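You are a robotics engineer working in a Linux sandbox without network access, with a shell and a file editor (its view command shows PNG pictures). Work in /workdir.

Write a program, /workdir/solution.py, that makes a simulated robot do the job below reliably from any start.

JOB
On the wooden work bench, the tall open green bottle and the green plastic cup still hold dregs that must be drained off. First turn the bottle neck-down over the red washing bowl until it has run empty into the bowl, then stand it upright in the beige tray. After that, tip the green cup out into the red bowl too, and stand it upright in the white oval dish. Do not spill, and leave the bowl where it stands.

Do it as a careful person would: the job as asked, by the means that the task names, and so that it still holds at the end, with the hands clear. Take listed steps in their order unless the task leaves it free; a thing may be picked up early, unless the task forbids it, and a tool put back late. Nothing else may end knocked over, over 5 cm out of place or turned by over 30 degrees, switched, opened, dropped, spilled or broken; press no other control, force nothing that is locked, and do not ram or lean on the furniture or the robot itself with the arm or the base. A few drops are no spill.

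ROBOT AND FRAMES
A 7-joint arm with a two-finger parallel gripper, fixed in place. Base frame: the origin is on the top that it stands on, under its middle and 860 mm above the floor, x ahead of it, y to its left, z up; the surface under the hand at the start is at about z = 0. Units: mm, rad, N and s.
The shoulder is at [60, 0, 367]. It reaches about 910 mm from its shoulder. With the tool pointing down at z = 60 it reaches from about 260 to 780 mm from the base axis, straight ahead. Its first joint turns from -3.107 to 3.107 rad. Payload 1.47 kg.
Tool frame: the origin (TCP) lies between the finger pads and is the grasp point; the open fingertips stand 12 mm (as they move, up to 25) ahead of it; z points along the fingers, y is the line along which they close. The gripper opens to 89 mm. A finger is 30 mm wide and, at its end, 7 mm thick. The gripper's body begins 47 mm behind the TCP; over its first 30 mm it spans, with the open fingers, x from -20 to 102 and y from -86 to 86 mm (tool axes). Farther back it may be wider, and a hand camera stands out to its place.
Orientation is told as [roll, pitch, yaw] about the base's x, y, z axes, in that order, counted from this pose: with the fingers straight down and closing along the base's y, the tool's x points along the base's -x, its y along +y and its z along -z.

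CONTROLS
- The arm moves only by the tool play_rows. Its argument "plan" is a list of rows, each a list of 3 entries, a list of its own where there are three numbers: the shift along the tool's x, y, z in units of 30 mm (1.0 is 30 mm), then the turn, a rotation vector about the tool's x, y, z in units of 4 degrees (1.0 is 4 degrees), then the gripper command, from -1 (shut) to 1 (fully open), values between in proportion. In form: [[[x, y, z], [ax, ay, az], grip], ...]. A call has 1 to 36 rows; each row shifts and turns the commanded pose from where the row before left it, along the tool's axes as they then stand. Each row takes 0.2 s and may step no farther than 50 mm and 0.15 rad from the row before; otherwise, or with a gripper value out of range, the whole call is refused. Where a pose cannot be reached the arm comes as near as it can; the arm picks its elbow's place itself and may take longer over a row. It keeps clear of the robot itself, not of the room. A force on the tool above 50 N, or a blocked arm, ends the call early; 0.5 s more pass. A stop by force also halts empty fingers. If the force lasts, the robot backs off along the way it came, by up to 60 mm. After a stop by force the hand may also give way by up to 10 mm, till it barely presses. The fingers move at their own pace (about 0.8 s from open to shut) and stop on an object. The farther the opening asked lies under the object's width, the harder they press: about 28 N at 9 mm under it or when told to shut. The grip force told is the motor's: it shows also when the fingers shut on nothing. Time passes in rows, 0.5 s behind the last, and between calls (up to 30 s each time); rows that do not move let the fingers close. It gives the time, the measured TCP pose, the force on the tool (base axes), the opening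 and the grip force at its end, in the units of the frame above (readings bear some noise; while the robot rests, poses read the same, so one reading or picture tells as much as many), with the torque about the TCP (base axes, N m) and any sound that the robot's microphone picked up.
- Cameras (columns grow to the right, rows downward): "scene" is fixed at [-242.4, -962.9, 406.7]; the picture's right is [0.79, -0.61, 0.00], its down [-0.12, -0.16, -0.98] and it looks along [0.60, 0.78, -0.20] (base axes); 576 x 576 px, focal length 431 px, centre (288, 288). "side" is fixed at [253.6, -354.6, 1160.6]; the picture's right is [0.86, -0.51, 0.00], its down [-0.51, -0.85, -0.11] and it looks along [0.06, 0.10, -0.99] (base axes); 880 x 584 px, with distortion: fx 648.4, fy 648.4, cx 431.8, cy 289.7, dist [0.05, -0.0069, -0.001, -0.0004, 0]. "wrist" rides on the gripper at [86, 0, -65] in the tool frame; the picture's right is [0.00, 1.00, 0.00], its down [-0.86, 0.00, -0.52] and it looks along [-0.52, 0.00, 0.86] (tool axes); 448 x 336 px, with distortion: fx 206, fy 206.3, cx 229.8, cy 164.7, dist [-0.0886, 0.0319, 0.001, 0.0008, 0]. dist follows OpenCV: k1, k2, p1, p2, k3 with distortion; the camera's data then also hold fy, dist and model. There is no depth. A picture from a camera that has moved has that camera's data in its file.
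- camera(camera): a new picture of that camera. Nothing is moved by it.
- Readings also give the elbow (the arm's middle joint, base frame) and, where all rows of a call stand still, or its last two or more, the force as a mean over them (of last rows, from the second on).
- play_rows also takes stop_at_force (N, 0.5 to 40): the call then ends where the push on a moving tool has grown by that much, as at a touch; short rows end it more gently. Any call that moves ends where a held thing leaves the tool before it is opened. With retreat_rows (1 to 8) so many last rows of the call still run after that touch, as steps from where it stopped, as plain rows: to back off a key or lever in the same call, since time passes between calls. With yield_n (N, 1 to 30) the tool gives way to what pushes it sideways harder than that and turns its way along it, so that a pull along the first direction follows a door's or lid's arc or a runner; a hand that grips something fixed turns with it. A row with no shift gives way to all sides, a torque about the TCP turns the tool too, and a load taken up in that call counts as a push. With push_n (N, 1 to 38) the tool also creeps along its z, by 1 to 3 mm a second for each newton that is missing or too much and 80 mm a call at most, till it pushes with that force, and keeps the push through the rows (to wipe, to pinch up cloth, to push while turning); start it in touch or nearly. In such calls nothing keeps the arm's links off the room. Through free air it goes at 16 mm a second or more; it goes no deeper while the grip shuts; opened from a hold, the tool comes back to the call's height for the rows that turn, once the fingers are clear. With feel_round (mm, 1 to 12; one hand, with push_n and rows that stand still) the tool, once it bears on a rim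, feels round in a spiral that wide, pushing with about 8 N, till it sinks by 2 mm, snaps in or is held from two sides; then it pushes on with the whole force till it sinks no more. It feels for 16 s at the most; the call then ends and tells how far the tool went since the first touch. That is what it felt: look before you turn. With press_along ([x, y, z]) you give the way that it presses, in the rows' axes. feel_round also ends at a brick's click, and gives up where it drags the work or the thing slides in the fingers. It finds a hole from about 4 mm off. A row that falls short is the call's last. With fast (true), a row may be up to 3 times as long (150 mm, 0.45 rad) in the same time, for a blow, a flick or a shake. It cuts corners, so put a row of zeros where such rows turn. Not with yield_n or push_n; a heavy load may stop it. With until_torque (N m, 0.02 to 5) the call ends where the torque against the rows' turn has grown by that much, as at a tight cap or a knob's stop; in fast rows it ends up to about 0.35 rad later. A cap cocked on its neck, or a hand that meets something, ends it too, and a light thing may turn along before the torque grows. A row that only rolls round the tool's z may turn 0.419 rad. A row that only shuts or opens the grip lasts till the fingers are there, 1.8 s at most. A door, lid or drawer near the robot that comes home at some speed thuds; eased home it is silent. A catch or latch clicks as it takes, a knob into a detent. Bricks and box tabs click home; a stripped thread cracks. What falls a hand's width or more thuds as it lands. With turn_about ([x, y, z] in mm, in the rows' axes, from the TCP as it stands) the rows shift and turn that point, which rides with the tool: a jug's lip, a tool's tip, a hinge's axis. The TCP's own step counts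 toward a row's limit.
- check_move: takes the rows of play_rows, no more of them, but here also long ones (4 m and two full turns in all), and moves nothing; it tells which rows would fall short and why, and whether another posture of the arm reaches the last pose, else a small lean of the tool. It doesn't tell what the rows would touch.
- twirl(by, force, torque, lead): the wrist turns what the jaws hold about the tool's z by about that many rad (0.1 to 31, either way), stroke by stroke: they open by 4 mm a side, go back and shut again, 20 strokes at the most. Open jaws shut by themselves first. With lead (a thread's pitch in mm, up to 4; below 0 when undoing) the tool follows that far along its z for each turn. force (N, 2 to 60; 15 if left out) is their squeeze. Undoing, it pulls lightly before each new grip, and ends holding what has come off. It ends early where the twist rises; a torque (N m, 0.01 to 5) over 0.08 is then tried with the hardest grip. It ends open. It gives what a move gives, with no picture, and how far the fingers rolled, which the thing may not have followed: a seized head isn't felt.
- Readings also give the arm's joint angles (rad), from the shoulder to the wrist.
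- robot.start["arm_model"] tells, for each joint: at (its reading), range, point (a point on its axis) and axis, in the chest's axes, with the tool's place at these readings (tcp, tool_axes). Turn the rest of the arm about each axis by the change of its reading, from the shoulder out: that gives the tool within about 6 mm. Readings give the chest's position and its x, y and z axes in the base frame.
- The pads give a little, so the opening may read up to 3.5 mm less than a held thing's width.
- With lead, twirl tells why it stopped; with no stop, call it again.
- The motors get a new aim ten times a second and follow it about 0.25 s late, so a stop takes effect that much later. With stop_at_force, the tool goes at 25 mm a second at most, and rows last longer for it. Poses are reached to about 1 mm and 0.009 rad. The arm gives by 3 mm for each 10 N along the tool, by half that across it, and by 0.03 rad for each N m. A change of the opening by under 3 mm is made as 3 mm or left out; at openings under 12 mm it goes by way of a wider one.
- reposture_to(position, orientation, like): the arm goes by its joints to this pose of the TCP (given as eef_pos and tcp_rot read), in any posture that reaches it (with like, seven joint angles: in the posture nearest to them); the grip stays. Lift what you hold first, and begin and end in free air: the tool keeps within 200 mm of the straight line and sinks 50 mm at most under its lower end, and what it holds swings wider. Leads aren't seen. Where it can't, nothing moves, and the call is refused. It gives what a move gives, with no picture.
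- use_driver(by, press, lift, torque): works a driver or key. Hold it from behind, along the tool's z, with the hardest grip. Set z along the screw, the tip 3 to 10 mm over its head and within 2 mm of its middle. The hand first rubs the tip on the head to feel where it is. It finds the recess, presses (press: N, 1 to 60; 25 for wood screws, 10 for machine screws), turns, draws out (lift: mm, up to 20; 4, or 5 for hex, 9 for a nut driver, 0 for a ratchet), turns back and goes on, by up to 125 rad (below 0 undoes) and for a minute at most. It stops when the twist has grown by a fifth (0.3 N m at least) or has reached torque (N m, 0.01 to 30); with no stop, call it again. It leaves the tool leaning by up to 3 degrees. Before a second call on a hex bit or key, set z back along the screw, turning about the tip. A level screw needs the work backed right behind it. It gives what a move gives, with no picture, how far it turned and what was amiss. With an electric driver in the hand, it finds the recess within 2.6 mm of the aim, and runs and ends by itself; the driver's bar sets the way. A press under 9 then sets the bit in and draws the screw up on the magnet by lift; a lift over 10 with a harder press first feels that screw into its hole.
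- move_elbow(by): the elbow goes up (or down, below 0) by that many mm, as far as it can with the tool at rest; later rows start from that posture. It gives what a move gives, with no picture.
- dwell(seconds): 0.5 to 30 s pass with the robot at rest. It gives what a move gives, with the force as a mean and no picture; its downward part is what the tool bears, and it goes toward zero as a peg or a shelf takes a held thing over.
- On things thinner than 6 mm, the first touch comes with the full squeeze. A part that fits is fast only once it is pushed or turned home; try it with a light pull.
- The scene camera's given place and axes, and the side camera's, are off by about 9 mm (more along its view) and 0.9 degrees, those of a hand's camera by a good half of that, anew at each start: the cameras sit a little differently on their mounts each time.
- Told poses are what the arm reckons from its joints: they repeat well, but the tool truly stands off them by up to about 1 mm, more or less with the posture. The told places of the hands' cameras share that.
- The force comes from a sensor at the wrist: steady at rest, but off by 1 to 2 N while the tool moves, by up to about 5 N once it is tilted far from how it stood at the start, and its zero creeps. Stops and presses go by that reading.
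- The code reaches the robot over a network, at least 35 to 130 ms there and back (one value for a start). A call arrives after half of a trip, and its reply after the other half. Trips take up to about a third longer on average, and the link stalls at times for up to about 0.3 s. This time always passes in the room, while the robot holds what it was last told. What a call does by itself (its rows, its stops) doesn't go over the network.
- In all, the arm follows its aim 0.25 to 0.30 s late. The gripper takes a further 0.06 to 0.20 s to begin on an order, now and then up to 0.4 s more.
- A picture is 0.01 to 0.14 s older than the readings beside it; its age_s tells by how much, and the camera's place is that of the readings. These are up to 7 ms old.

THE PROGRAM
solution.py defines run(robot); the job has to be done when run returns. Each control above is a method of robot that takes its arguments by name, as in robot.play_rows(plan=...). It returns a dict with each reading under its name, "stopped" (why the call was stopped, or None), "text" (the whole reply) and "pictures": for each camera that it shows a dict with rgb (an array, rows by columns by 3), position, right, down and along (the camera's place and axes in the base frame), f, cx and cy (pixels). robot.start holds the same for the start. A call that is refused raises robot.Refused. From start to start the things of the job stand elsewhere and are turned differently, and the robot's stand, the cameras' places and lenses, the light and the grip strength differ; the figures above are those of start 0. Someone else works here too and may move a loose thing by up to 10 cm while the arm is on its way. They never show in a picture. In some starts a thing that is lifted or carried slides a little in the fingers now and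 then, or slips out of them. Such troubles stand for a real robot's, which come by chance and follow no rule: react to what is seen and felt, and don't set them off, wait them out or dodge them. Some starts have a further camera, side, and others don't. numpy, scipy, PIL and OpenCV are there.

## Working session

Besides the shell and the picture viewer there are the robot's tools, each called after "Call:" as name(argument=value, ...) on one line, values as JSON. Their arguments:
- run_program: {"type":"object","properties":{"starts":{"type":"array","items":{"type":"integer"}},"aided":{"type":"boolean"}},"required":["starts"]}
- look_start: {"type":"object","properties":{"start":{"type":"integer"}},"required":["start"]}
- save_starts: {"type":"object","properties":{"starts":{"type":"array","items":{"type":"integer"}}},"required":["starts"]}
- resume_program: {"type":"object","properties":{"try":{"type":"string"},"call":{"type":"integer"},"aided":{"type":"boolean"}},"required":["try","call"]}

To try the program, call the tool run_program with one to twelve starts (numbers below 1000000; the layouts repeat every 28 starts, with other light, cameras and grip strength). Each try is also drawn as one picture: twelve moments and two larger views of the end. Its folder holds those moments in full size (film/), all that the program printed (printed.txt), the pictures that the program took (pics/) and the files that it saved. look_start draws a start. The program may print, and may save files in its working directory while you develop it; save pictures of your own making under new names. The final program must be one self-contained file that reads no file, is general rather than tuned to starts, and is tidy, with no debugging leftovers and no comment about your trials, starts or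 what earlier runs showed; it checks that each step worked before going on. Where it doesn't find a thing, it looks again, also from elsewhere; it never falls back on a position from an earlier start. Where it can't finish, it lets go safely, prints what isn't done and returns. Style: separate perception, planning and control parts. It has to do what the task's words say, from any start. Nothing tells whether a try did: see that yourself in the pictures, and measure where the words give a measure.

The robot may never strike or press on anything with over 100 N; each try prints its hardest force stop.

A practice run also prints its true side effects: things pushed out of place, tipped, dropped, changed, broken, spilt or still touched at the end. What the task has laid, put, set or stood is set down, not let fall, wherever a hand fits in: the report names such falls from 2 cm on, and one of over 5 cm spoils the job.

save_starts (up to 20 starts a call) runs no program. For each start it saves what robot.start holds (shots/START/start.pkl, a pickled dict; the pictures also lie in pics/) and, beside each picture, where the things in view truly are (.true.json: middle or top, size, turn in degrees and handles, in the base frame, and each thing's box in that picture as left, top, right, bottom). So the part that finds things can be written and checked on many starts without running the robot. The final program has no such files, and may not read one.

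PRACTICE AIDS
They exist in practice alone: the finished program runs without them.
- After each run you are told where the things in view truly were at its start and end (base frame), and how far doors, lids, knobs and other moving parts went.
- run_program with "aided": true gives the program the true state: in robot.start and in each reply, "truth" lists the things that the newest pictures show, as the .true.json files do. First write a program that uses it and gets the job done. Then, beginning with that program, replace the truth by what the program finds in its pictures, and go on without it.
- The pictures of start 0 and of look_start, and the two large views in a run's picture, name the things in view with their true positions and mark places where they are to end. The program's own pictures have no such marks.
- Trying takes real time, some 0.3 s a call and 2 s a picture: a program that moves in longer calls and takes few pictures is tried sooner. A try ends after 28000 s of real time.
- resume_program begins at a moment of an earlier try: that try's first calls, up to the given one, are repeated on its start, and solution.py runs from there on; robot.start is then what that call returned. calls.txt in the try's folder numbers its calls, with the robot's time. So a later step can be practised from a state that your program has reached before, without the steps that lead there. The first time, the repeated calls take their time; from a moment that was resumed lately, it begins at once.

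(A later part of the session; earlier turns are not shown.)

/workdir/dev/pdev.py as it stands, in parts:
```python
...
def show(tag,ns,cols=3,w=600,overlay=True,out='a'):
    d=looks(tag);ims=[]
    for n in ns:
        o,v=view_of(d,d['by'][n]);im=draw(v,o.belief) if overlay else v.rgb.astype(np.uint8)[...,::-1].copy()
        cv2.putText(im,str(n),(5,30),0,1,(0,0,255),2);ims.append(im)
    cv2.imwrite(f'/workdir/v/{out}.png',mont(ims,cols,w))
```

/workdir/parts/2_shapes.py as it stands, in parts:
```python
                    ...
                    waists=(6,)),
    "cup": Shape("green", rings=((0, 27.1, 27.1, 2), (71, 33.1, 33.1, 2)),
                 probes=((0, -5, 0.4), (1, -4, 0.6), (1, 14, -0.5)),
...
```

```bash
cd /workdir; cat parts/6_plan.py parts/7_control.py
```

```text
# ======================================================================================
# Planning: the job's movements
# ======================================================================================

@dataclass(frozen=True)
class Grasps:
    """A family of grasps. The hand comes from the side, with the fingers pitched down."""
    width: float
    height: float    # of the grasp point
    short: float     # how far the grasp point stays short of the thing's axis
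    run_up: float
    bearings: tuple  # against the thing's length
    pitches: tuple
    rolls: tuple = (0.0,)  # 0: the camera is on top
    skew_cost: float = 0.0


def around(count):
    return tuple(np.arange(count) * 2 * np.pi / count)


BODY_GRASPS = {
    "bottle": Grasps(68.0, 146.0, 6.0, 90.0, tuple(np.add.outer(around(2), np.arange(-2, 3) * 0.12).flat),
                     (0.0, 0.17, 0.33), around(2), 30.0),
    "cup": Grasps(63.0, 48.0, 3.0, 80.0, around(24), (0.45, 0.62, 0.8, 0.98)),
}
NECK_GRASPS = Grasps(29.0, 254.0, 4.0, 65.0, around(18), (0.35, 0.7, 1.05, 1.4))
EMPTYING_TILTS = {"bottle": (2.85, 2.6), "cup": (2.15, 1.95)}
FLOWING_TILT = {"bottle": 1.45, "cup": 0.9}
DESTINATIONS = {"bottle": "tray", "cup": "dish"}
HOVER = 55.0       # a thing is checked at this height above its place
FREE_AIR = 290.0   # the hand comes down to a grasp from this height


def line(first, last, count):
    """Poses along straight lines (many at once), without their beginnings."""
    part = np.linspace(0.0, 1.0, count + 1)[1:, None]
    spin = Rotation.from_matrix(np.swapaxes(first[:, :3, :3], -1, -2) @ last[:, :3, :3]).as_rotvec()
    turns = Rotation.from_rotvec((part * spin[:, None]).reshape(-1, 3)).as_matrix()
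    return transform(first[:, None, :3, :3] @ turns.reshape(len(first), count, 3, 3),
                     first[:, None, :3, 3] + part * (last - first)[:, None, :3, 3])


def arc(first, last, count):
    """Like a line, but curving round the arm's column."""
    def about_column(angles):
        return standing(*SHOULDER[:2], angles) @ standing(*-SHOULDER[:2], 0.0)

    swing = wrap(bearing(last[:, :3, 3] - SHOULDER) - bearing(first[:, :3, 3] - SHOULDER))
    return (about_column(np.outer(swing, np.linspace(0.0, 1.0, count + 1)[1:]))
            @ line(first, about_column(-swing) @ last, count))


def raised(poses, heights):
    return shifted(poses, np.asarray(heights)[..., None] * UP)


def backed_off(tools, distance):
    return tools @ transform(position=-distance * UP)


class Ways:
    """Many ways of doing the job, as arrays with one entry for each way."""

    def __init__(self, **arrays):
        self.__dict__.update(arrays)

    def __len__(self):
        return len(self.cost)

    def pick(self, index):
        return Ways(**{key: array[index] for key, array in vars(self).items()})

    def branch(self, most=None, random=None, **choices):
        """Each way with each combination of further choices, or a sample that favours cheap ways."""
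        index, *values = combinations(np.arange(len(self)), *choices.values())
        kept = slice(None)
        if most:
            kept = np.argsort(self.cost[index] - 1.5 * random.gumbel(size=len(index)))[:most]
        return Ways(**{**vars(self.pick(index[kept])),
                       **{key: value[kept] for key, value in zip(choices, values)}})

    def cheapest(self, count, *kinds):
        """The cheapest ways, taking turns between ways that differ in `kinds`."""
        order = np.argsort(self.cost)
        if kinds and len(self):
            kind = np.unique(np.c_[kinds].round(1), axis=0, return_inverse=True)[1].ravel()[order]
            by_kind = np.argsort(kind, kind="stable")
            rank = np.empty(len(order))
            rank[by_kind] = np.arange(len(order)) - np.searchsorted(kind[by_kind], kind[by_kind])
            order = order[np.argsort(self.cost[order] + 1.5 * rank)]
        return self.pick(order[:count])

    def best(self):
        return self.pick(np.argmin(self.cost)) if len(self) else None

    @property
    def facing(self):
        """The fingers' bearing in the held thing's frame."""
        return bearing(self.grip[..., 2, :3])


class Planner:
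    """Searches for ways to take, empty and set down a thing that the arm can follow."""

    def __init__(self, space, random):
        self.space, self.arm, self.scene, self.random = space, space.arm, space.scene, random

    def _trace(self, ways, stage, path, touched=None, carried=None, least=LEAST_ROOM):
        """Those ways whose tool can follow their path, at its end. The path is kept as `stage`."""
        arm, joints, alive = self.arm, ways.joints, np.arange(len(ways))
        trail = np.zeros(path.shape[:2] + (7,))
        effort, slack = np.zeros(len(ways)), np.full(len(ways), np.inf)
        before, allowed = arm.tool(joints), np.minimum(arm.slack(joints) - 0.03, 0.0)
        for k in range(path.shape[1]):
            goals = path[alive, k]
            moved = joints + arm.step(joints, goals)
            moved += arm.step(moved, goals)
            distance, angle = gap(before, goals)
            change = np.abs(moved - joints).max(-1)
            gearing = change / (distance / 150.0 + angle + 0.01)
            effort[alive] += 0.25 * change * np.maximum(gearing, 1.0) ** 1.5
            slack[alive] = np.minimum(slack[alive], arm.slack(moved))
            trail[alive, k] = moved
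            good = (slack[alive] > allowed[alive]) & (gearing < 6.5) & arm.reaches(moved, goals)
            alive, joints, before = alive[good], moved[good], goals[good]
        room = np.full(len(ways), np.inf)
        for k in reversed(range(path.shape[1])):
            room[alive] = np.minimum(room[alive], self.space.room(
                trail[alive, k], touched, carried, ways.grip[alive] if carried else None))
            alive = alive[room[alive] > least]
        cost = ways.cost + effort + tightness(room) + 40.0 * np.maximum(0.3 - slack, 0.0) ** 2
        return Ways(**{**vars(ways), "joints": trail[:, -1], "cost": cost, stage: path}).pick(alive)

    @staticmethod
    def _with_grasps(ways, grasps):
        ways = ways.branch(skew=grasps.bearings, pitch=grasps.pitches, roll=grasps.rolls)
        hand = transform(turn(2, ways.skew)) @ transform(
            turn(1, ways.pitch) @ FINGERS_SIDEWAYS @ turn(2, ways.roll), [-grasps.short, 0.0, grasps.height])
        ways.grip, ways.grasp = inverse(hand), ways.place @ hand
        ways.ready = backed_off(ways.grasp, grasps.run_up)
        ways.cost = ways.cost + grasps.skew_cost * wrap(ways.skew, np.pi) ** 2 + 0.5 * ways.roll
        return ways

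    def approach(self, name, grasps, places, tries):
        """Ways to a grasp of the thing standing at these places, from any posture above it."""
        ways = self._with_grasps(Ways(place=places, origin=np.arange(len(places)),
                                      cost=np.zeros(len(places))), grasps)
        wrists = backed_off(ways.grasp, 170.0)[:, :3, 3]
        ways = ways.pick(np.linalg.norm(wrists - SHOULDER, axis=1) < 790.0).branch(attempt=np.arange(tries))
        ways.joints, reached = self.arm.solve(self.arm.guesses(ways.ready, self.random), ways.ready)
        ways = ways.pick(reached & (self.arm.slack(ways.joints) > 0.05))
        ways.own_cost = ways.cost
        over = raised(ways.ready, np.maximum(FREE_AIR - ways.ready[:, 2, 3], 40.0))
        ways = self._trace(ways, "descend", line(ways.ready, over, 6))
        ways.posture, ways.cost = ways.joints, ways.own_cost
        return self._close_in(ways, name, grasps)

    def approach_from(self, name, grasps, joints):
        """Ways to a grasp that go on from the present posture."""
        ways = Ways(place=self.scene.things[name][None], cost=np.zeros(1), joints=joints[None])
        ways = self._with_grasps(ways, grasps)
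        distance, angle = gap(self.arm.tool(joints), ways.ready)
        ways.cost, ways.posture = ways.cost + 3.0 * angle, ways.joints
        return self._close_in(ways.pick((distance < 400.0) & (angle < 0.8)), name, grasps)

    def _close_in(self, ways, name, grasps):
        ways = self._trace(ways, "descend", line(self.arm.tool(ways.joints), ways.ready, 7))
        ways = self._trace(ways, "reach", line(ways.ready, ways.grasp, 3), touched=name, least=4.0)
        return self._trace(ways, "lift", line(ways.grasp, raised(ways.grasp, HOVER), 2),
                           touched=name, least=3.0)

    @staticmethod
    def holding(joints, grip):
        return Ways(joints=joints[None], grip=grip[None], cost=np.zeros(1))

    def _carry(self, ways, stage, name, goals, levels):
        """Up, over and down to where the thing has these poses, its foot at one of these levels."""
        ways.goal = goals
        ways = ways.branch(level=levels)
        first, last = self.arm.tool(ways.joints), ways.goal @ inverse(ways.grip)
        foot = (first @ ways.grip)[:, 2, 3]
        level = np.maximum(ways.level, np.minimum(foot, ways.goal[:, 2, 3]))
        ways.cost = ways.cost + 0.004 * level
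        up = raised(first, np.maximum(level - foot, 0.0))
        down = raised(last, np.maximum(level - ways.goal[:, 2, 3], 0.0))
        path = np.concatenate([line(first, up, 3), arc(up, down, 12), line(down, last, 3)], 1)
        return self._trace(ways, stage, path, carried=name)

    def to_bowl(self, ways, name):
        """Ways on to where the thing hangs upright over the bowl."""
        ways = ways.branch(azimuth=around(24))
        x, y, z = self.scene.things["bowl"][:3, 3]
        goals = standing(x, y, ways.azimuth - ways.facing, z + SHAPES["bowl"].height + HOVER)
        return self._carry(ways, "carry", name, goals, (130.0, 280.0))

    def pour(self, ways, name, most):
        """Ways on through the tipping and back: the lip over the bowl, as low as the hand allows."""
        shape, bowl = SHAPES[name], self.scene.things["bowl"][:3, 3]
        ways = ways.branch(most, self.random, tilt=EMPTYING_TILTS[name], extra=(0.0, 30.0, 60.0),
                           side=np.radians([-110, -90, -70, -50, -30, 30, 50, 70, 90, 110]))
        tilts = np.outer(ways.tilt, np.linspace(0.0, 1.0, 17))
        lip_way = (ways.azimuth + ways.side)[:, None]
        poses = transform(turn(2, lip_way) @ turn(1, tilts) @ turn(2, -(ways.facing + ways.side))[:, None])
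        lips = shape.rings[-1][1] * heading(ways.facing + ways.side) + shape.height * UP
        aims = bowl - 12.0 * heading(lip_way)
        poses = shifted(poses, aims - apply(poses, lips[:, None, None])[:, :, 0])
        tools = poses @ inverse(ways.grip)[:, None]
        hand = self.arm.links == HAND
        balls, radii = apply(tools, self.arm.centres[hand]), self.arm.radii[hand]
        own, own_radii = carried_balls(name, poses)
        lowest = np.minimum((balls[..., 2] - radii).min(-1), (own[..., 2] - own_radii).min(-1))
        rise = bowl[2] + SHAPES["bowl"].height + 25.0 + ways.extra[:, None] - lowest
        flowing = tilts > FLOWING_TILT[name]
        under = np.linalg.norm((balls - aims[:, :, None])[..., :2], axis=-1) < radii + 8.0
        wet = (under & (balls[..., 2] < bowl[2]) & flowing[..., None]).any((1, 2))
        ways.tipping, ways.fall = raised(tools, rise), (rise * flowing).max(1)
        ways.cost = ways.cost + 0.04 * (ways.fall - 110.0) + 5.0 * (EMPTYING_TILTS[name][0] - ways.tilt)
        ways = ways.pick(~wet)
        ways = self._trace(ways, "line_up", line(self.arm.tool(ways.joints), ways.tipping[:, 0], 2),
                           carried=name)
        ways.upright = ways.joints
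        ways = self._trace(ways, "tipping", ways.tipping, carried=name)
        ways.joints = ways.upright
        return ways

    def to_place(self, ways, name, spots, levels=(110.0, 280.0)):
        """Ways on to stand the thing at one of these spots (x, y, z, cost), and back from it."""
        ways = ways.branch(spot=np.arange(len(spots)), leaving=around(24))
        x, y, z, cost = spots[ways.spot].T
        ways.cost = ways.cost + cost
        ways.end = standing(x, y, bearing(spots[ways.spot, :3] - SHOULDER) + ways.leaving - ways.facing, z)
        return self.let_go(self._carry(ways, "transfer", name, raised(ways.end, HOVER), levels), name)

    def let_go(self, ways, name):
        """Ways on, down to the pose `end` and back from the thing standing there."""
        with self.space.supposing(name, None):
            ways = self._trace(ways, "lower", line(self.arm.tool(ways.joints), ways.end @ inverse(ways.grip), 2),
                               least=3.0)
            last = ways.end @ inverse(ways.grip)
            away = backed_off(last, 75.0)
            path = np.concatenate([line(last, away, 3), line(away, raised(away, 110.0), 3)], 1)
            return self._trace(ways, "retreat", path, least=3.0)

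    def spots(self, name):
        """Where in its destination the thing may stand."""
        base = DESTINATIONS[name]
        offsets = np.array([0.0, -35.0, 35.0] if base == "tray" else [0.0])
        spots = apply(self.scene.things[base], np.outer(offsets, [1, 0, 0]) + SHAPES[base].floor * UP)
        return np.c_[spots, np.abs(offsets) / 30.0]

    def emptying(self, ways, name, effort=1):
        """Ways on from holding the full thing to the end."""
        def kinds(ways):
            return ways.facing, ways.grip[:, 0, 2], ways.joints[:, 6].round() // 2

        ways = self.to_bowl(ways.cheapest(50 * effort, *kinds(ways)), name)
        ways = self.pour(ways, name, 4000 * effort)
        return self.to_place(ways.cheapest(20 * effort, *kinds(ways)), name, self.spots(name))

    def finishing(self, ways, name, full, effort=1):
        """Ways on from holding the thing to the end, by way of the bowl if it is full."""
        if full:
            return self.emptying(ways, name, effort)
        return self.to_place(ways.cheapest(40 * effort, ways.facing), name, self.spots(name))

    def free_spots(self, name, count=8):
        """Clear places on the bench near the thing, at which it may stand for a moment."""
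        scene, here = self.scene, self.scene.things[name][:3, 3]
        points = scene.place(*combinations(np.arange(230.0, 800.0, 45.0),
                                           max(scene.clutter.front + 75.0, -70.0) + np.arange(0, 200, 35)))
        with self.space.supposing(name, None):
            room = self.space.distance(points + 40.0 * UP, bench=False) - 45.0
        reach = np.linalg.norm(points - SHOULDER * [1, 1, 0], axis=1)
        cost = (np.linalg.norm(points - here, axis=1) / 150.0 + 3.0 * np.maximum(1 - room / 80.0, 0) ** 2
                + ((reach - 450.0) / 220.0) ** 2)
        order = [index for index in np.argsort(cost) if room[index] > 20.0][:count]
        return np.r_[np.c_[points, cost][order], [[*here[:2], 0.0, 0.0]]]

    def turning(self, ways, name, full):
        """Ways on from holding the bottle's neck, to stand it where its body can be taken."""
        ways = self.to_place(ways.cheapest(25, ways.facing), name, self.free_spots(name), (HOVER, 130.0, 280.0))
        ways = ways.cheapest(70, ways.spot, np.round(wrap(bearing(ways.end[:, :3, 0]), np.pi) / 0.3))
        with self.space.supposing(name, None):
            after = self.approach(name, replace(BODY_GRASPS[name], bearings=around(2)), ways.end, 4)
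            after.cost = after.cost + 0.5 * ways.cost[after.origin]
            after = self.finishing(after, name, full)
        ways = ways.pick(after.origin)
        ways.cost = after.cost + 0.5 * ways.cost
        return ways
# ======================================================================================
# Control
# ======================================================================================

class Driver:
    """Moves the robot and keeps its latest readings."""

    ROWS = 36

    def __init__(self, robot, arm):
        self.robot, self.arm = robot, arm
        self.grip = 1.0
        self._note(robot.start)

    def _note(self, reply):
        self.reply = reply
        self.joints = np.array(reply["joint angles"])
        self.opening = reply["opening"]
        self.pose = transform(Rotation.from_euler("xyz", reply["tcp_rot"]).as_matrix() @ FINGERS_DOWN,
                              reply["eef_pos"])
        return reply.get("stopped")

    def picture(self, camera):
        return self.robot.camera(camera=camera)["pictures"][camera]

    def wait(self, seconds):
        """Rests, and tells the mean force on the tool."""
        self._note(self.robot.dwell(seconds=seconds))
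        return np.array(self.reply.get("mean force", self.reply["force"]))

        self.grip = 2.0 * opening / FULL_OPENING - 1.0
        self._note(self.robot.play_rows(plan=[[[0, 0, 0], [0, 0, 0], self.grip]] * 3))

    def follow(self, path, speed=110.0, spin=0.45, **guards):
        """Takes the tool through these poses, easing in and out. Tells why it stopped, if it did."""
        path = np.concatenate([self.pose[None], path])
        distance, angle = gap(path[:-1], path[1:])
        clock = np.r_[0.0, np.cumsum(np.maximum(distance / speed, angle / spin) / 0.2 + 1e-9)]
        calls = int(np.ceil(clock[-1] / (self.ROWS - 4)))
        for begin, end in itertools.pairwise(np.linspace(0.0, clock[-1], calls + 1)):
            rank = np.arange(1, int(np.ceil(end - begin)) + 4)
            pace = np.minimum(np.minimum(rank, rank[::-1]) / 4.0, 1.0)
            rows, last = [], self.pose
            for moment in begin + (end - begin) * np.cumsum(pace) / pace.sum():
                index = min(np.searchsorted(clock, moment), len(clock) - 1)
                part = (moment - clock[index - 1]) / (clock[index] - clock[index - 1])
                pose = blend(path[index - 1], path[index], part)
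                step, last = inverse(last) @ pose, pose
                rows.append([(step[:3, 3] / 30.0).tolist(),
                             (np.degrees(rotation_vector(step[:3, :3])) / 4.0).tolist(), self.grip])
            stopped = self._note(self.robot.play_rows(plan=rows, **guards))
            if stopped:
                return stopped
            distance, angle = gap(self.pose, last)
            if distance > 10.0 or angle > 0.06:
                return "the tool fell short"
        return None

    def travel(self, route, stride=0.7):
        """Goes by the joints, in short stages so that the arm keeps to the route."""
        for goal in route:
            first = self.joints
            stages = int(np.ceil((np.abs(goal - first) / [1, 1, 1, 1, 1.3, 1.3, 2]).max() / stride))
            for posture in np.linspace(first, goal, stages + 1)[1:]:
                tool = self.arm.tool(posture)
                angles = Rotation.from_matrix(tool[:3, :3] @ FINGERS_DOWN).as_euler("xyz")
                try:
                    stopped = self._note(self.robot.reposture_to(
                        position=tool[:3, 3].tolist(), orientation=angles.tolist(),
                        like=posture.tolist()))
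                except self.robot.Refused as refusal:
                    return f"refused: {refusal}"
                if stopped:
                    return stopped
                astray = np.linalg.norm(self.arm.balls(self.joints) - self.arm.balls(posture), axis=1)
                if astray.max() > 30.0:
                    return "the arm took another posture"
        return None
```

```bash
cd /workdir; cat parts/8_job.py dev/harness.py dev/pdev.py dev/plandev.py dev/src.py dev/data.py
```

```text
# ======================================================================================
# The job
# ======================================================================================

# Looks over the bench: (target, eye) as (along, back, up), and the camera's spin against the bench.
FIRST_LOOK = ((400, 0, 40), (350, 0, 560), 0.0)
SURVEY_LOOKS = (((760, 70, 40), (700, 40, 540), np.pi / 2), ((520, 110, 40), (520, -300, 450), None),
                ((380, 60, 40), (620, 120, 500), None))
SQUEEZE = {"bottle": 14.0, "cup": 9.0}  # how far under the width the fingers are told to close


class Setback(Trouble):
    """A step went wrong in a way that a new attempt may mend."""


def note(*parts):
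    pass


class Job:
    def __init__(self, robot):
        self.robot, self.arm = robot, Arm(robot.start)
        self.driver, self.observer = Driver(robot, self.arm), Observer(self.arm)
        self.scene = self.observer.scene
        self.space, random = Space(self.arm, self.scene), np.random.default_rng(0)
        self.router, self.planner = Router(self.space, random), Planner(self.space, random)
        self.fixed_cameras = [camera for camera in CAMERAS[1:] if camera in robot.start["pictures"]]
        self.held = None
        self.emptied, self.placed = set(), set()

    # ---- moving

    def move(self, path, **pace):
        stopped = self.driver.follow(path, **pace)
        if stopped:
            raise Setback(stopped)

    def go_to(self, find_route):
        """Follows a route, and asks for a new one whenever the arm has left it."""
        for _ in range(5):
            route = find_route(self.driver.joints)
            if route is None:
                return False
            stopped = self.driver.travel(route)
            note("travel", len(route), stopped)
            if not stopped:
                return True
        return False

    def rise(self):
        """Takes the empty hand straight up, out from among the things."""
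        lowest = (self.arm.balls(self.driver.joints)[:, 2] - self.arm.radii)[self.arm.links == HAND].min()
        if lowest < TALLEST:
            self.driver.follow([raised(self.driver.pose, TALLEST + 20.0 - lowest)])

    # ---- looking

    def views(self, cameras):
        return [self.observer.view(camera, self.driver.picture(camera), self.driver.joints,
                                   self.driver.opening) for camera in cameras]

    def view_from(self, target, eye, spin=None):
        self.go_to(lambda joints: self.router.to_view(joints, target, eye, spin))
        return self.views(["wrist"])

    def survey(self):
        scene, driver = self.scene, self.driver
        views = [self.observer.view(camera, picture, driver.joints, driver.opening)
                 for camera, picture in self.robot.start["pictures"].items() if camera in CAMERAS]
        self.observer.find_bench(views)
        self.rise()
        for target, eye, spin in (FIRST_LOOK,) + SURVEY_LOOKS:
            views += self.view_from(scene.place(*target), scene.place(*eye),
                                    None if spin is None else bearing(scene.along) + spin)
            if not scene.wall_known:
                self.observer.find_wall(views)
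        missing = self.observer.survey(views)
        note("survey", missing)
        for name in missing:
            self.look_for(name)

    def look_for(self, name):
        """Looks at a thing's place from above, and over the whole bench if it is not there."""
        scene, views = self.scene, []
        known = [scene.things[name][:3, 3]] * 2 if name in scene.things else []
        for index, place in enumerate(known + [scene.place(along, 60.0) for along in (300, 550, 800)]):
            offset = scene.place(90.0 if index % 2 else -90.0, -140.0 if index % 2 else -20.0, 480.0)
            views += self.view_from(place + 60.0 * UP, place * [1, 1, 0] + offset)
            if index and self.observer.locate(name, views, place, 400.0):
                return
        raise Trouble(f"the {name} is not to be found")

    def check(self, cameras=("wrist",), needed=()):
        """Updates the scene and the grip from new pictures. Tells how far each thing has moved."""
        views, held, tool = self.views(cameras), self.held, self.driver.pose
        if held:
            grip = self.observer.in_hand(held.name, views, tool, held.pose)
            if grip is None:
                note("not seen in hand")
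            else:
                self.held = Held(held.name, grip)
        shifts = {name: self.observer.follow(name, views) for name in SHAPES
                  if not (held and name == held.name)}
        note("check", cameras, shifts)
        for name in needed:
            if shifts[name] is None:
                raise Setback(f"the {name} is not where it was")
        return shifts

    # ---- taking

    def plan_taking(self, name):
        """The best grasp family and way; the bottle may first have to be turned by its neck."""
        planner, full, place = self.planner, name not in self.emptied, self.scene.things[name][None]
        for effort in (1, 3):
            grasps = BODY_GRASPS[name]
            way = planner.finishing(planner.approach(name, grasps, place, 12 * effort), name, full, effort).best()
            if name == "bottle" and (way is None or way.cost > 16.0):
                other = planner.turning(planner.approach(name, NECK_GRASPS, place, 5 * effort), name, full).best()
                if other is not None and (way is None or other.cost + 4.0 < way.cost):
                    grasps, way = NECK_GRASPS, other
            if way is not None:
                return grasps, way
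        raise Trouble(f"the arm has no way to take the {name}")

    def take(self, name):
        """Grasps and lifts the thing. Tells the grasp family."""
        planner, driver, full = self.planner, self.driver, name not in self.emptied
        grasps, way = self.plan_taking(name)
        note("plan", name, grasps is NECK_GRASPS, way)
        posture = way.posture
        if not self.go_to(lambda joints: self.router.route(joints, posture)):
            raise Setback(f"the arm did not get to the {name}")
        self.check(["wrist"], [name])
        ways = planner.approach_from(name, grasps, driver.joints)
        way = (planner.turning if grasps is NECK_GRASPS else planner.finishing)(ways, name, full).best()
        if way is None:
            raise Setback(f"no way to the {name} from here")
        note("replan", name, grasps is NECK_GRASPS, way)
        self.move(way.descend)
        for distance in (0.6 * grasps.run_up, 0.0):
            self.check(["wrist"], [name])
            if self.observer.shift(name, way.place) > 15.0:
                raise Setback(f"the {name} has been moved")
            place = self.scene.things[name]
            if SHAPES[name].round:
                place = transform(way.place[:3, :3], place[:3, 3])
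            self.move([backed_off(place @ inverse(way.grip), distance)], speed=60.0)
        driver.set_grip(grasps.width - SQUEEZE[name])
        note("gripped", driver.opening, driver.reply["finger_force"])
        if abs(driver.opening - grasps.width) > 7.0:
            raise Setback(f"the fingers missed the {name}")
        grip = inverse(driver.pose) @ place
        grip[1, 3] = way.grip[1, 3]
        self.held = Held(name, grip)
        self.move([raised(driver.pose, HOVER)], speed=60.0)
        return grasps

    # ---- pouring and placing

    def holding(self):
        return self.planner.holding(self.driver.joints, self.held.pose)

    def pour(self, name):
        planner, driver = self.planner, self.driver
        self.check(["wrist"] + self.fixed_cameras)
        for _ in range(4):
            way = planner.emptying(self.holding(), name).best()
            if way is None:
                raise Trouble(f"the arm has no way to empty the {name}")
            note("pour", name, way)
            self.move(way.carry)
            shifts = self.check(["wrist"] + self.fixed_cameras)
            if shifts["bowl"] is not None and shifts["bowl"] < 12.0:
                break
        else:
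            raise Trouble("the bowl is not where it was")
        flowing = np.searchsorted(np.linspace(0.0, way.tilt, len(way.tipping)), FLOWING_TILT[name] - 0.2)
        self.move(np.concatenate([way.line_up, way.tipping[1:flowing]]))
        note("force", driver.wait(1.0))
        for pose in way.tipping[flowing:]:
            self.move([pose], speed=50.0, spin=0.2)
            note("tilt", np.degrees(lean(driver.pose @ self.held.pose)), driver.wait(1.0))
        for _ in range(4):
            note("force", driver.wait(2.0))
        self.views(["wrist"] + self.fixed_cameras)
        self.move(way.tipping[::-1])
        self.emptied.add(name)

    def set_down(self, name, way):
        """Lowers the held thing by feel at the way's end, lets go and backs off."""
        driver = self.driver
        tool = way.end @ inverse(self.held.pose)
        self.move([raised(tool, 14.0)], speed=60.0)
        note("weigh", driver.wait(0.6))
        stopped = driver.follow([raised(tool, -12.0)], speed=12.0, stop_at_force=2.5)
        note("touch", stopped, (driver.pose @ self.held.pose)[:3, 3], way.end[:3, 3], driver.wait(0.6))
        if not stopped:
            raise Trouble(f"the {name} met nothing to stand on")
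        self.observer.expect(name, driver.pose @ self.held.pose)
        driver.set_grip(FULL_OPENING)
        self.held = None
        away = backed_off(driver.pose, 75.0)
        self.move([away], speed=70.0)
        self.check(["wrist"])
        self.move([raised(away, 110.0)])

    def place(self, name):
        base = DESTINATIONS[name]
        self.check(["wrist"] + self.fixed_cameras)
        for _ in range(4):
            way = self.planner.finishing(self.holding(), name, False).best()
            if way is None:
                raise Trouble(f"the arm has no way to the {base}")
            note("place", name, way)
            before = self.scene.things[base]
            self.move(way.transfer)
            shifts = self.check(["wrist"] + self.fixed_cameras)
            if shifts[base] is not None and shifts[base] < 12.0:
                break
        else:
            raise Trouble(f"the {base} is not where it was")
        way.end[:2, 3] += (self.scene.things[base] - before)[:2, 3]
        self.set_down(name, way)
        self.placed.add(name)

    def turn_by_neck(self, name):
        self.check(["wrist"])
        way = self.planner.turning(self.holding(), name, name not in self.emptied).best()
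        if way is None:
            raise Trouble(f"the arm has no way to turn the {name}")
        note("turn", name, way)
        self.move(way.transfer, speed=80.0)
        self.check(["wrist"])
        self.set_down(name, way)

    def drain(self, name):
        for _ in range(7):
            try:
                if self.take(name) is NECK_GRASPS:
                    self.turn_by_neck(name)
                    continue
                if name not in self.emptied:
                    self.pour(name)
                self.place(name)
                return
            except Setback as setback:
                note("setback", setback)
                if self.held:
                    raise
                self.driver.set_grip(FULL_OPENING)
                self.look_for(name)
        raise Trouble(f"too many attempts at the {name} failed")


def run(robot):
    job = Job(robot)
    try:
        job.survey()
        for name in DESTINATIONS:
            job.drain(name)
    except Trouble as trouble:
        print("Not done:", trouble)
"""Development wrapper: logs the job against the true state and saves its looks."""
import sys;sys.path.insert(0,'/workdir/dev')
import src,data,pickle,time,traceback,numpy as np
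from src import *
def fmt(p):
    if isinstance(p,Ways):
        o=f'c{p.cost:.1f}'
        for k in ('skew','pitch','roll','side','tilt'):
            if hasattr(p,k): o+=f' {k[:2]}{np.degrees(getattr(p,k)):.0f}'
        for k in ('fall','spot','level'):
            if hasattr(p,k): o+=f' {k[:2]}{getattr(p,k):.0f}'
        return o
    if isinstance(p,dict): return ' '.join(f'{k[:3]}={fmt(v)}' for k,v in p.items())
    if isinstance(p,(float,np.floating)): return f'{p:.1f}'
    if isinstance(p,(list,tuple)): return ','.join(map(fmt,p))
    return str(p)[:160]
class Spy:
    def __init__(s,robot): s._r=robot;s.start=robot.start;s.Refused=robot.Refused;s.truth={};s.n=0;s.t=0;s.looks=[];s.calls=[];s.see(robot.start)
    def see(s,r):
        s.t=r.get('time_s',s.t)
        for t in r.get('truth') or []:
            if t['name'] in data.NAMES: s.truth[data.NAMES[t['name']]]=dict(t,n=s.n)
    def __getattr__(s,k):
        def f(**a):
            s.n+=1;r=getattr(s._r,k)(**a);s.see(r)
            s.calls.append((s.n,k,{x:y for x,y in r.items() if x not in('pictures','truth')}))
            if k=='camera':
                j=s.job;s.looks.append(dict(n=s.n,cam=a['camera'],pic=r['pictures'][a['camera']],q=j.driver.joints,tool=j.driver.pose,opening=j.driver.opening,truth=r.get('truth'),held=j.held and (j.held.name,j.held.pose),poses=dict(j.observer.belief.poses),cov=j.observer.belief.covariance,wood=dict(j.observer.wood)))
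            return r
        return f
def run(robot):
    spy=Spy(robot);log=open('log.txt','w');t0=time.process_time()
    def note(*p):
        print(f'[{spy.n} {spy.t:.0f}s]',*map(fmt,p),file=log,flush=True)
        if p[0] in('check','survey'):
            j=spy.job;o='      '
            for n,P in j.scene.things.items():
                m=j.observer.matches.get(n,(0,0));o+=f' {n[:3]}({m[0]:.2f},{m[1]:.0f})'
                T=spy.truth.get(n)
                if T and T['n']>spy.n-4:
                    c=apply(P,np.array([[0,0,T['size'][2]/2]]))[0]-T['centre'];o+=f'{c[0]:.0f},{c[1]:.0f},{c[2]:.0f}'
                    if not SHAPES[n].round: o+=f",y{np.degrees(wrap(bearing(P[:3,0])-np.radians(T['yaw']),np.pi)):.0f}"
                    if n in DESTINATIONS: o+=f",t{np.degrees(lean(P)):.0f}/{T['tilt']}"
            if j.held:
                h=inverse(j.held.pose);o+=f' hand@{h[:3,3].round(0)} p{np.degrees(np.arcsin(-h[2,2])):.1f}'
            print(o,file=log,flush=True)
    src.note=note
    class J(Job):
        def __init__(s,r): spy.job=s;super().__init__(r)
    keep=src.Job;src.Job=J
    try: src.run(spy)
    except Exception: traceback.print_exc(file=log);print('CRASH',traceback.format_exc()[-200:])
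    finally: src.Job=keep
    note('end cpu',time.process_time()-t0)
    j=spy.job;c=j.scene.clutter
    pickle.dump(dict(start=robot.start,looks=spy.looks,calls=spy.calls,along=j.scene.along,back=j.scene.back,heights=c and c.solid.sum(-1)*7,front=c and c.front),open('looks.pkl','wb'))
from src import *
import data,pickle,time,glob,sys
sys.path.insert(0,'/workdir');from mont import mont
def surveys():
    return {int(f.split('start')[1].split('/')[0]):f for f in sorted(glob.glob('/workdir/runs/*/survey.pkl'))}
def load(s):
    d=pickle.load(open(surveys()[s],'rb'));arm=Arm(d['start'])
    return d,arm,[View(h['cam'],h['pic'],robot_pieces(arm,h['q'],88.8,h['cam']=='wrist')) for h in d['shots']]
def true_poses(s): return {n:standing(*p) for n,p in data.truth(s).items()}
def true_scene(s):
    u,v=data.room(s);return Scene(np.r_[u,0],np.r_[v,0],True,true_poses(s))
def wood_of(view,scene):
    a,b=np.meshgrid(np.arange(150,950,10.),np.arange(-50,200,10.))
    t,vis=view.look_up(view.tones,scene.place(a,b),view.depth_map(view.body));t=t[vis]
    t=t[(t[:,0]>0.05)&(t[:,0]<0.42)&(t[:,1]<-0.12)&(t[:,1]>-0.75)]
    return np.median(t,0) if len(t)>60 else WOOD
def draw(view,belief,k=2,reach=4,names=None):
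    belief.aim([view]);im=cv2.resize(view.rgb.astype(np.uint8)[...,::-1],None,fx=k,fy=k,interpolation=cv2.INTER_CUBIC)
    m=cv2.resize((view.depth_map(view.body)<1e4).astype(np.uint8),None,fx=k,fy=k,interpolation=cv2.INTER_NEAREST)
    cv2.drawContours(im,cv2.findContours(m,cv2.RETR_LIST,cv2.CHAIN_APPROX_NONE)[0],-1,(255,128,0))
    P=lambda p:tuple(((p+.5)*k-.5).round().astype(int).tolist())
    for n in names or SHAPES:
        if n not in belief.poses: continue
        e=find_edges(view,n,belief.poses[n],belief.cover(view,n),reach)
        for p,q,st in zip(view.project(apply(belief.poses[n],e.points))[0],e.pixels,e.strength):
            cv2.circle(im,P(p),1,(255,0,255) if st<.5 else (255,255,0),-1)
            if st>=.5: cv2.line(im,P(p),P(q),(0,0,255))
    return im
def run_dir(tag): return sorted(glob.glob(f'/workdir/runs/*{tag}'))[-1]
def looks(tag):
    d=pickle.load(open(run_dir(tag)+'/looks.pkl','rb'));d['arm']=Arm(d['start']);d['by']={l['n']:l for l in d['looks']};return d
def view_of(d,l):
    o=Observer(d['arm']);o.scene.along,o.scene.back,o.scene.wall_known=d['along'],d['back'],True;o.wood=dict(l['wood']);o._adopt(Belief(dict(l['poses']),l['cov']))
    if l['held']: o._adopt(Belief({**l['poses'],l['held'][0]:l['tool']@l['held'][1]},l['cov']))
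    return o,o.view(l['cam'],l['pic'],l['q'],l['opening'])
def show(tag,ns,cols=3,w=600,overlay=True,out='a'):
    d=looks(tag);ims=[]
    for n in ns:
        o,v=view_of(d,d['by'][n]);im=draw(v,o.belief) if overlay else v.rgb.astype(np.uint8)[...,::-1].copy()
        cv2.putText(im,str(n),(5,30),0,1,(0,0,255),2);ims.append(im)
    cv2.imwrite(f'/workdir/v/{out}.png',mont(ims,cols,w))
from pdev import *
H=pickle.load(open('/workdir/dev/heights.pkl','rb'))
def tooth(s):
    for k in [x for x in data.starts() if x%28==s%28]:
        for f in glob.glob(f'/workdir/shots/{k}/pics/*.true.json'):
            for t in data.json.load(open(f))['things']:
                if t['name']=='guest shower gel bottle': return np.array(t['centre'],float)
def fake_scene(s):
    sc=true_scene(s);c=Clutter.__new__(Clutter);c.axes=np.array([sc.along,sc.back,UP])
    ref=42 if s%28 in data.LEFT else 49;r=true_scene(ref)
    off=(7,7) if s%28 in (12,20,22,23,24,26) else (0,0)
    h=ndimage.shift(H[ref%28][1],off,order=0,mode='nearest')
    a,b=np.meshgrid(np.arange(-350,1250,7.),np.arange(-350,560,7.),indexing='ij');g=sc.place(a,b,3.)
    for n,p in sc.things.items(): h[block_distance(g,p,SHAPES[n].blocks[0])<14]=0
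    h[(b<110)&(a>-100)]=0
    c.front=-135;c.solid=Clutter.LEVELS<h[...,None];c.field=(7*ndimage.distance_transform_edt(~c.solid)).astype(np.float32);sc.clutter=c
    return sc
def setup(s):
    st=data.start(s);arm=Arm(st);sc=fake_scene(s);return Planner(Space(arm,sc),np.random.default_rng(0)),np.array(st['joint angles'])
def tell(b):
    return f"c{b.cost:.1f} sk{np.degrees(b.skew):.0f} p{np.degrees(b.pitch):.0f} r{b.roll:.0f} sd{np.degrees(b.side):.0f} t{np.degrees(b.tilt):.0f} f{b.fall:.0f} sp{b.spot}"
def one(s):
    P,q=setup(s);out=f'{s:2d}'
    for n in ('bottle','cup'):
        t=time.time();w=P.approach(n,BODY_GRASPS[n],P.scene.things[n][None],12);k=len(w)
        w=P.emptying(w,n);b=w.best()
        out+=f" | {k} {len(w)} {time.time()-t:.0f}s "+(tell(b) if b is not None else 'NONE')
        P.scene.things['bottle']=standing(*(b.end[:2,3] if b is not None and n=='bottle' else P.scene.things['tray'][:2,3]),0.)
    return out
def scene_of(d,l):
    o,v=view_of(d,l);sc=o.scene;c=Clutter.__new__(Clutter);c.axes=np.array([sc.along,sc.back,UP]);c.front=d['front']
    c.solid=Clutter.LEVELS<d['heights'][...,None];c.field=(7*ndimage.distance_transform_edt(~c.solid)).astype(np.float32);sc.clutter=c
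    return Planner(Space(d['arm'],sc),np.random.default_rng(0))
if __name__=='__main__':
    import multiprocessing as mp
    with mp.Pool(2) as p:
        for o in p.imap(one,[int(a) for a in sys.argv[1:]] or [s for s in range(28) if s!=18]): print(o,flush=True)
import glob
for _f in sorted(glob.glob('/workdir/parts/*.py')): exec(compile(open(_f).read(),_f,'exec'))
np.set_printoptions(precision=2,suppress=True,linewidth=200)
import os,json,pickle,numpy as np
NAMES={'toilet cleaner bottle':'bottle','washing bowl':'bowl','welcome tray':'tray','dosing cup':'cup','soap dish':'dish'}
def starts(): return [s for s in sorted(int(x) for x in os.listdir('/workdir/shots')) if os.path.exists(f'/workdir/shots/{s}/start.pkl')]
def start(s): return pickle.load(open(f'/workdir/shots/{s}/start.pkl','rb'))
def things(s): return json.load(open(f'/workdir/shots/{s}/pics/000_scene.true.json'))['things']
def truth(s):
    return {NAMES[t['name']]:np.array([t['centre'][0],t['centre'][1],np.radians(t['yaw'])]) for t in things(s%28) if t['name'] in NAMES}
LEFT={0,2,12,14,20,22,23,24,26}
_al=pickle.load(open('/workdir/dev/along.pkl','rb'))
def room(s):
    "along (base to things), back (to the wall)"
    a=np.radians(45*round(np.median(_al[s%28])/45));u=np.array([np.cos(a),np.sin(a)])
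    return u,np.array([-u[1],u[0]])*(1 if s%28 in LEFT else -1)
if __name__=='__main__':
    for s in range(28):
        if s==18: continue
        u,v=room(s); f=lambda p:f'({p[:2]@u:4.0f},{p[:2]@v:4.0f})'
        print(s,'L' if s in LEFT else 'R',*[k+f(p) for k,p in truth(s).items()])
```

View /workdir/start0/pics/000_side.png

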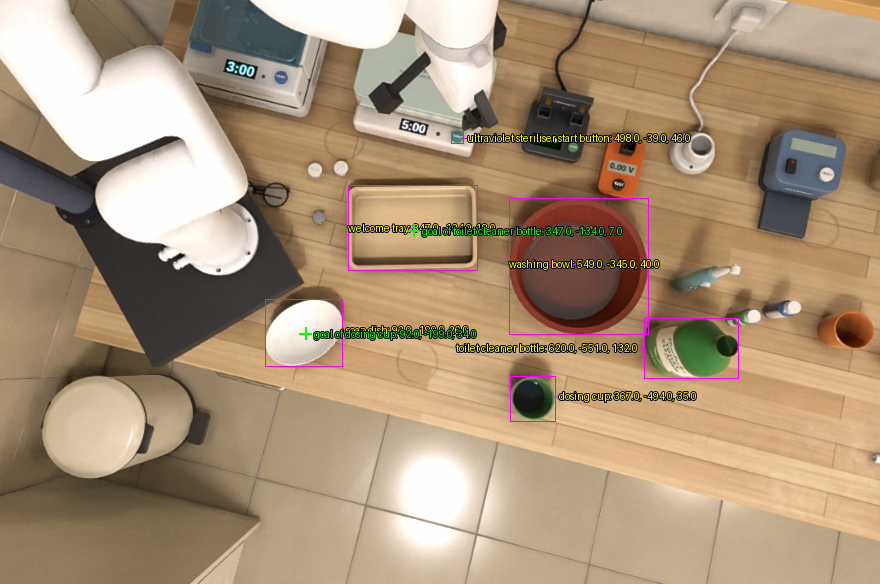

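```bash
cd /workdir; ls runs | tail -5; ls runs/009_start6 runs/009_start6/film; cat runs/009_start6/log.txt | cut -c1-230; cat runs/009_start6/printed.txt
```

```text
008_start34
008_start42
008_start49
008_start7
009_start6
runs/009_start6:
calls.txt
film
film.png
log.txt
looks.pkl
pics
printed.txt
solution.py

runs/009_start6/film:
00_0s.png
01_27s.png
02_44s.png
03_62s.png
04_85s.png
05_101s.png
06_114s.png
07_137s.png
08_176s.png
09_205s.png
10_243s.png
11_267s.png
[3 6s] travel 1 None
[8 13s] travel 2 None
[11 16s] travel 1 None
[14 21s] travel 1 None
[15 21s] survey 
       bow(0.98,660)2,1,1 bot(0.74,545)2,1,-0,y-1,t0/0 cup(0.82,299)2,2,0,t0/0 dis(0.98,374)2,1,1,y-0 tra(0.95,551)2,1,-0,y1
[15 21s] plan bottle False c6.2 sk180 pi10 ro0 si50 ti163 fa136 sp0 le110
[18 31s] travel 1 None
[19 31s] check wrist bow=0.9 bot=1.6 cup=0.0 dis=1.4 tra=1.2
       bow(0.93,72)1,1,0 bot(0.92,107)1,2,-0,y-1,t0/0 cup(0.68,20)2,2,0,t0/0 dis(0.87,66)1,2,1,y-1 tra(0.69,74)1,3,-0,y1
[19 31s] replan bottle False c5.8 sk180 pi10 ro0 si50 ti163 fa166 sp0 le110
[21 35s] check wrist bow=1.0 bot=0.4 cup=1.7 dis=0.7 tra=0.7
       bow(0.92,41)1,-0,0 bot(0.96,166)0,2,-0,y-1,t0/0 cup(0.84,37)1,4,0,t0/0 dis(0.97,45)1,2,1,y-1 tra(0.79,81)1,2,-0,y1
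[23 38s] check wrist bow=0.3 bot=0.4 cup=0.4 dis=0.4 tra=0.2
       bow(0.88,40)1,-0,0 bot(0.95,178)0,2,-0,y-1,t0/0 cup(0.86,42)2,4,0,t0/0 dis(0.95,31)0,2,1,y-1 tra(0.77,89)1,2,-1,y1
[25 42s] gripped 67.5 27.6
[29 44s] check wrist,scene,side bow=1.1 cup=1.7 dis=2.0 tra=0.3
       bow(0.97,263)1,1,0 bot(0.83,311)-0,1,1,y-5,t1/1 cup(0.84,107)2,2,-0,t0/0 dis(0.96,173)2,1,0,y0 tra(0.90,309)1,2,-1,y0 hand@[  7.   0. 146.] p8.4
[29 44s] pour bottle c5.6 si50 ti163 fa165 sp0 le110
[33 50s] check wrist,scene,side bow=0.4 cup=0.8 dis=0.4 tra=0.1
       bow(0.96,189)1,0,0 bot(0.83,279)1,0,-0,y-4,t0/0 cup(0.85,61)1,2,-0,t0/0 dis(1.00,140)2,1,0,y0 tra(1.00,234)1,1,-1,y0 hand@[  7.   0. 146.] p8.8
[35 56s] force [ 0.05  0.31 -0.79]
[37 60s] tilt 81.3 [-0.1   0.35 -1.1 ]
[39 64s] tilt 91.7 [ 0.19  0.05 -1.17]
[41 68s] tilt 102.2 [ 0.08  0.3  -1.29]
[43 71s] tilt 111.8 [ 0.31  0.11 -1.08]
[45 75s] tilt 122.5 [ 0.04  0.13 -0.9 ]
[47 79s] tilt 132.5 [ 0.28  0.09 -1.  ]
[49 83s] tilt 142.7 [ 0.28  0.04 -1.14]
[51 87s] tilt 153.1 [ 0.17  0.1  -1.26]
[53 91s] tilt 162.8 [ 0.32 -0.11 -1.  ]
[54 93s] force [ 0.3  -0.12 -1.  ]
[55 96s] force [ 0.3  -0.12 -0.97]
[56 98s] force [ 0.3  -0.14 -0.98]
[57 101s] force [ 0.31 -0.15 -0.98]
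[64 109s] check wrist,scene,side bow=0.1 cup=0.2 dis=0.1 tra=0.2
       bow(0.96,203)1,0,0 bot(0.83,283)1,-0,-0,y-4,t1/0 cup(0.88,71)1,2,-0,t0/0 dis(0.99,140)2,1,0,y0 tra(1.00,241)1,1,-1,y0 hand@[  7.   0. 146.] p9.1
[64 109s] place bottle c2.0 sp0 le110
[68 114s] check wrist,scene,side bow=0.2 cup=0.1 dis=0.4 tra=0.6
       bow(0.97,210)1,0,0 bot(0.89,313)2,1,0,y-4,t1/1 cup(0.79,101)1,2,-0,t0/0 dis(0.99,82)2,1,0,y1 tra(0.98,145)1,2,-1,y1 hand@[  8.   1. 145.] p8.5
[70 118s] weigh [ 0.03  0.08 -0.5 ]
[72 122s] touch stopped in row 10: the force on the tool changed by as much as was asked; the commanded pose now lies on the row's line, as far along as the tool got [ 682.63 -217.03    4.89] [ 682.75 -217.31    4.88] [0.19 0.26 0
[75 126s] check wrist bow=0.0 bot=1.5 cup=0.0 dis=0.0 tra=2.1
       bow(0.79,6)1,0,0 bot(0.84,171)0,3,-0,y-3,t2/0 cup(0.00,0)1,2,-0,t0/0 dis(0.00,0)2,1,0,y1 tra(0.96,45)-0,3,-1,y1
[76 128s] plan cup False c9.4 sk285 pi36 ro0 si30 ti123 fa172 sp0 le110
[78 133s] travel 1 None
[79 133s] check wrist bow=0.8 bot=2.4 cup=0.5 dis=0.9 tra=1.7
       bow(0.91,109)1,1,0 bot(0.78,70)2,3,-0,y-1,t1/0 cup(0.97,43)1,2,-0,t0/0 dis(1.00,64)1,1,0,y-0 tra(0.99,69)1,2,-1,y0
[79 133s] replan cup False c9.6 sk285 pi36 ro0 si50 ti112 fa166 sp0 le110
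[81 138s] check wrist bow=1.4 bot=0.0 cup=None dis=1.6 tra=0.0
       bow(0.81,59)0,-0,0 bot(0.00,6)2,3,-0,y-1,t1/0 cup(0.54,95)1,2,-0,t0/0 dis(0.91,87)2,1,0,y-1 tra(1.00,21)1,2,-1,y0
[81 138s] setback the cup is not where it was
[84 142s] travel 1 None
[87 147s] travel 1 None
[88 147s] plan cup False c9.2 sk300 pi36 ro0 si30 ti123 fa172 sp0 le110
[90 152s] travel 1 None
[91 152s] check wrist bow=1.6 bot=0.5 cup=1.6 dis=1.2 tra=0.4
       bow(0.88,126)1,1,0 bot(0.78,66)2,3,-0,y-2,t1/0 cup(0.93,44)1,2,-0,t0/0 dis(1.00,57)1,2,0,y-1 tra(0.98,66)1,2,-1,y0
[91 152s] replan cup False c9.0 sk300 pi36 ro0 si30 ti123 fa172 sp0 le110
[93 157s] check wrist bow=1.8 bot=0.0 cup=1.9 dis=0.7 tra=0.0
       bow(0.79,34)-0,0,0 bot(0.00,0)2,3,-1,y-2,t1/0 cup(0.63,95)3,3,0,t0/0 dis(0.88,69)1,1,0,y-1 tra(0.00,0)1,2,-1,y0
[95 159s] check wrist bow=1.1 bot=0.0 cup=None dis=1.0 tra=0.0
       bow(0.72,28)-1,-0,0 bot(0.00,0)2,3,-1,y-2,t1/0 cup(0.45,115)3,3,0,t0/0 dis(0.94,77)2,1,0,y-1 tra(0.00,0)1,2,-1,y0
[95 159s] setback the cup is not where it was
[97 162s] travel 1 None
[100 167s] travel 1 None
[101 167s] plan cup False c9.0 sk285 pi46 ro0 si50 ti112 fa166 sp0 le110
[103 172s] travel 1 None
[104 172s] check wrist bow=2.4 bot=1.1 cup=1.0 dis=1.1 tra=0.3
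       bow(0.94,109)1,1,0 bot(0.95,54)2,3,-1,y-1,t1/0 cup(0.95,43)1,2,0,t0/0 dis(1.00,69)1,2,0,y-1 tra(1.00,73)1,2,-1,y1
[104 172s] replan cup False c9.2 sk285 pi46 ro0 si50 ti112 fa166 sp0 le110
[106 176s] check wrist bow=0.4 bot=0.0 cup=None dis=0.4 tra=0.0
       bow(0.82,37)1,0,0 bot(0.00,0)2,3,-1,y-1,t1/0 cup(0.38,94)1,2,0,t0/0 dis(0.88,85)1,1,0,y-1 tra(0.00,0)1,2,-1,y1
[106 176s] setback the cup is not where it was
[108 179s] travel 1 None
[111 183s] travel 1 None
[112 183s] plan cup False c9.1 sk285 pi36 ro0 si-50 ti112 fa166 sp0 le110
[113 186s] travel 1 None
[114 186s] check wrist bow=2.2 bot=1.2 cup=1.4 dis=1.5 tra=1.6
       bow(0.88,111)3,1,0 bot(0.76,67)3,3,-1,y-1,t1/0 cup(0.98,44)2,2,-0,t0/0 dis(1.00,62)2,2,0,y-1 tra(0.98,67)2,2,-1,y0
[114 186s] replan cup False c9.4 sk285 pi36 ro0 si30 ti123 fa142 sp0 le110
[116 191s] check wrist bow=2.6 bot=0.0 cup=1.4 dis=1.5 tra=0.0
       bow(0.91,49)0,0,0 bot(0.00,0)3,3,-1,y-1,t1/0 cup(0.57,95)3,3,1,t0/0 dis(0.96,105)1,1,0,y-1 tra(0.00,0)2,2,-1,y0
[118 193s] check wrist bow=0.5 bot=0.0 cup=3.2 dis=0.1 tra=0.0
       bow(0.93,43)-0,0,0 bot(0.00,0)3,3,-1,y-1,t1/0 cup(0.21,114)-0,4,3,t0/0 dis(0.95,97)1,1,0,y-1 tra(0.00,0)2,2,-1,y0
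[120 197s] gripped 69.3 28.5
[124 199s] check wrist,scene,side bow=1.3 bot=2.7 dis=1.2 tra=1.4
       bow(0.94,306)1,1,0 bot(0.81,219)2,1,-0,y0,t0/0 cup(0.77,192)1,3,5,t2/0 dis(0.96,239)1,1,0,y-0 tra(0.99,240)1,2,-1,y1 hand@[-3.  5. 45.] p34.0
[124 199s] pour cup c9.0 si70 ti123 fa174 sp0 le110
[128 205s] check wrist,scene,side bow=0.2 bot=0.4 dis=0.5 tra=0.4
       bow(0.97,254)1,1,0 bot(0.85,204)2,1,-0,y0,t0/0 cup(0.81,174)2,3,6,t2/2 dis(0.99,140)2,1,0,y0 tra(1.00,223)1,1,-1,y0 hand@[-3.  5. 44.] p32.1
[130 210s] force [ 0.1  -0.04 -1.11]
[132 214s] tilt 47.1 [-0.08  0.22 -0.96]
[134 218s] tilt 54.2 [-0.15  0.04 -0.9 ]
[136 221s] tilt 61.9 [ 0.1   0.05 -1.18]
[138 225s] tilt 70.2 [-0.17  0.05 -1.06]
[140 228s] tilt 77.4 [ 0.34  0.26 -1.03]
[142 232s] tilt 85.2 [ 0.4   0.07 -1.06]
[144 236s] tilt 92.6 [ 0.09 -0.05 -1.3 ]
[146 239s] tilt 100.6 [ 0.33 -0.31 -1.15]
[148 243s] tilt 108.3 [ 0.23  0.01 -1.16]
[150 247s] tilt 116.0 [ 0.27  0.09 -1.13]
[152 250s] tilt 123.6 [ 0.16 -0.11 -1.24]
[153 253s] force [ 0.19 -0.11 -1.2 ]
[154 255s] force [ 0.2  -0.11 -1.2 ]
[155 258s] force [ 0.19 -0.1  -1.2 ]
[156 261s] force [ 0.2  -0.08 -1.18]
[163 267s] check wrist,scene,side bow=0.1 bot=0.2 dis=0.1 tra=0.2
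       bow(0.95,267)1,1,0 bot(0.85,203)2,1,-0,y0,t0/0 cup(0.76,180)3,4,7,t6/3 dis(0.99,140)2,1,0,y0 tra(1.00,218)1,1,-1,y0 hand@[-2.  5. 43.] p28.8
[163 267s] end cpu 25.2
Not done: the arm has no way to the dish
```

```bash
cd /workdir/dev; export OMP_NUM_THREADS=1 OPENBLAS_NUM_THREADS=1; python - <<'E'
import re
p='/workdir/parts/2_shapes.py';s=open(p).read()
s=s.replace("rings=((0, 27.1, 27.1, 2), (71, 33.1, 33.1, 2))","rings=((0, 27.3, 27.3, 2), (71, 34.6, 34.6, 2))")
open(p,'w').write(s)
E
python -c "
from pdev import *
show('009_start6',[81,95,118,122,126,161],3,660)
"
```

```text
(no output)
```

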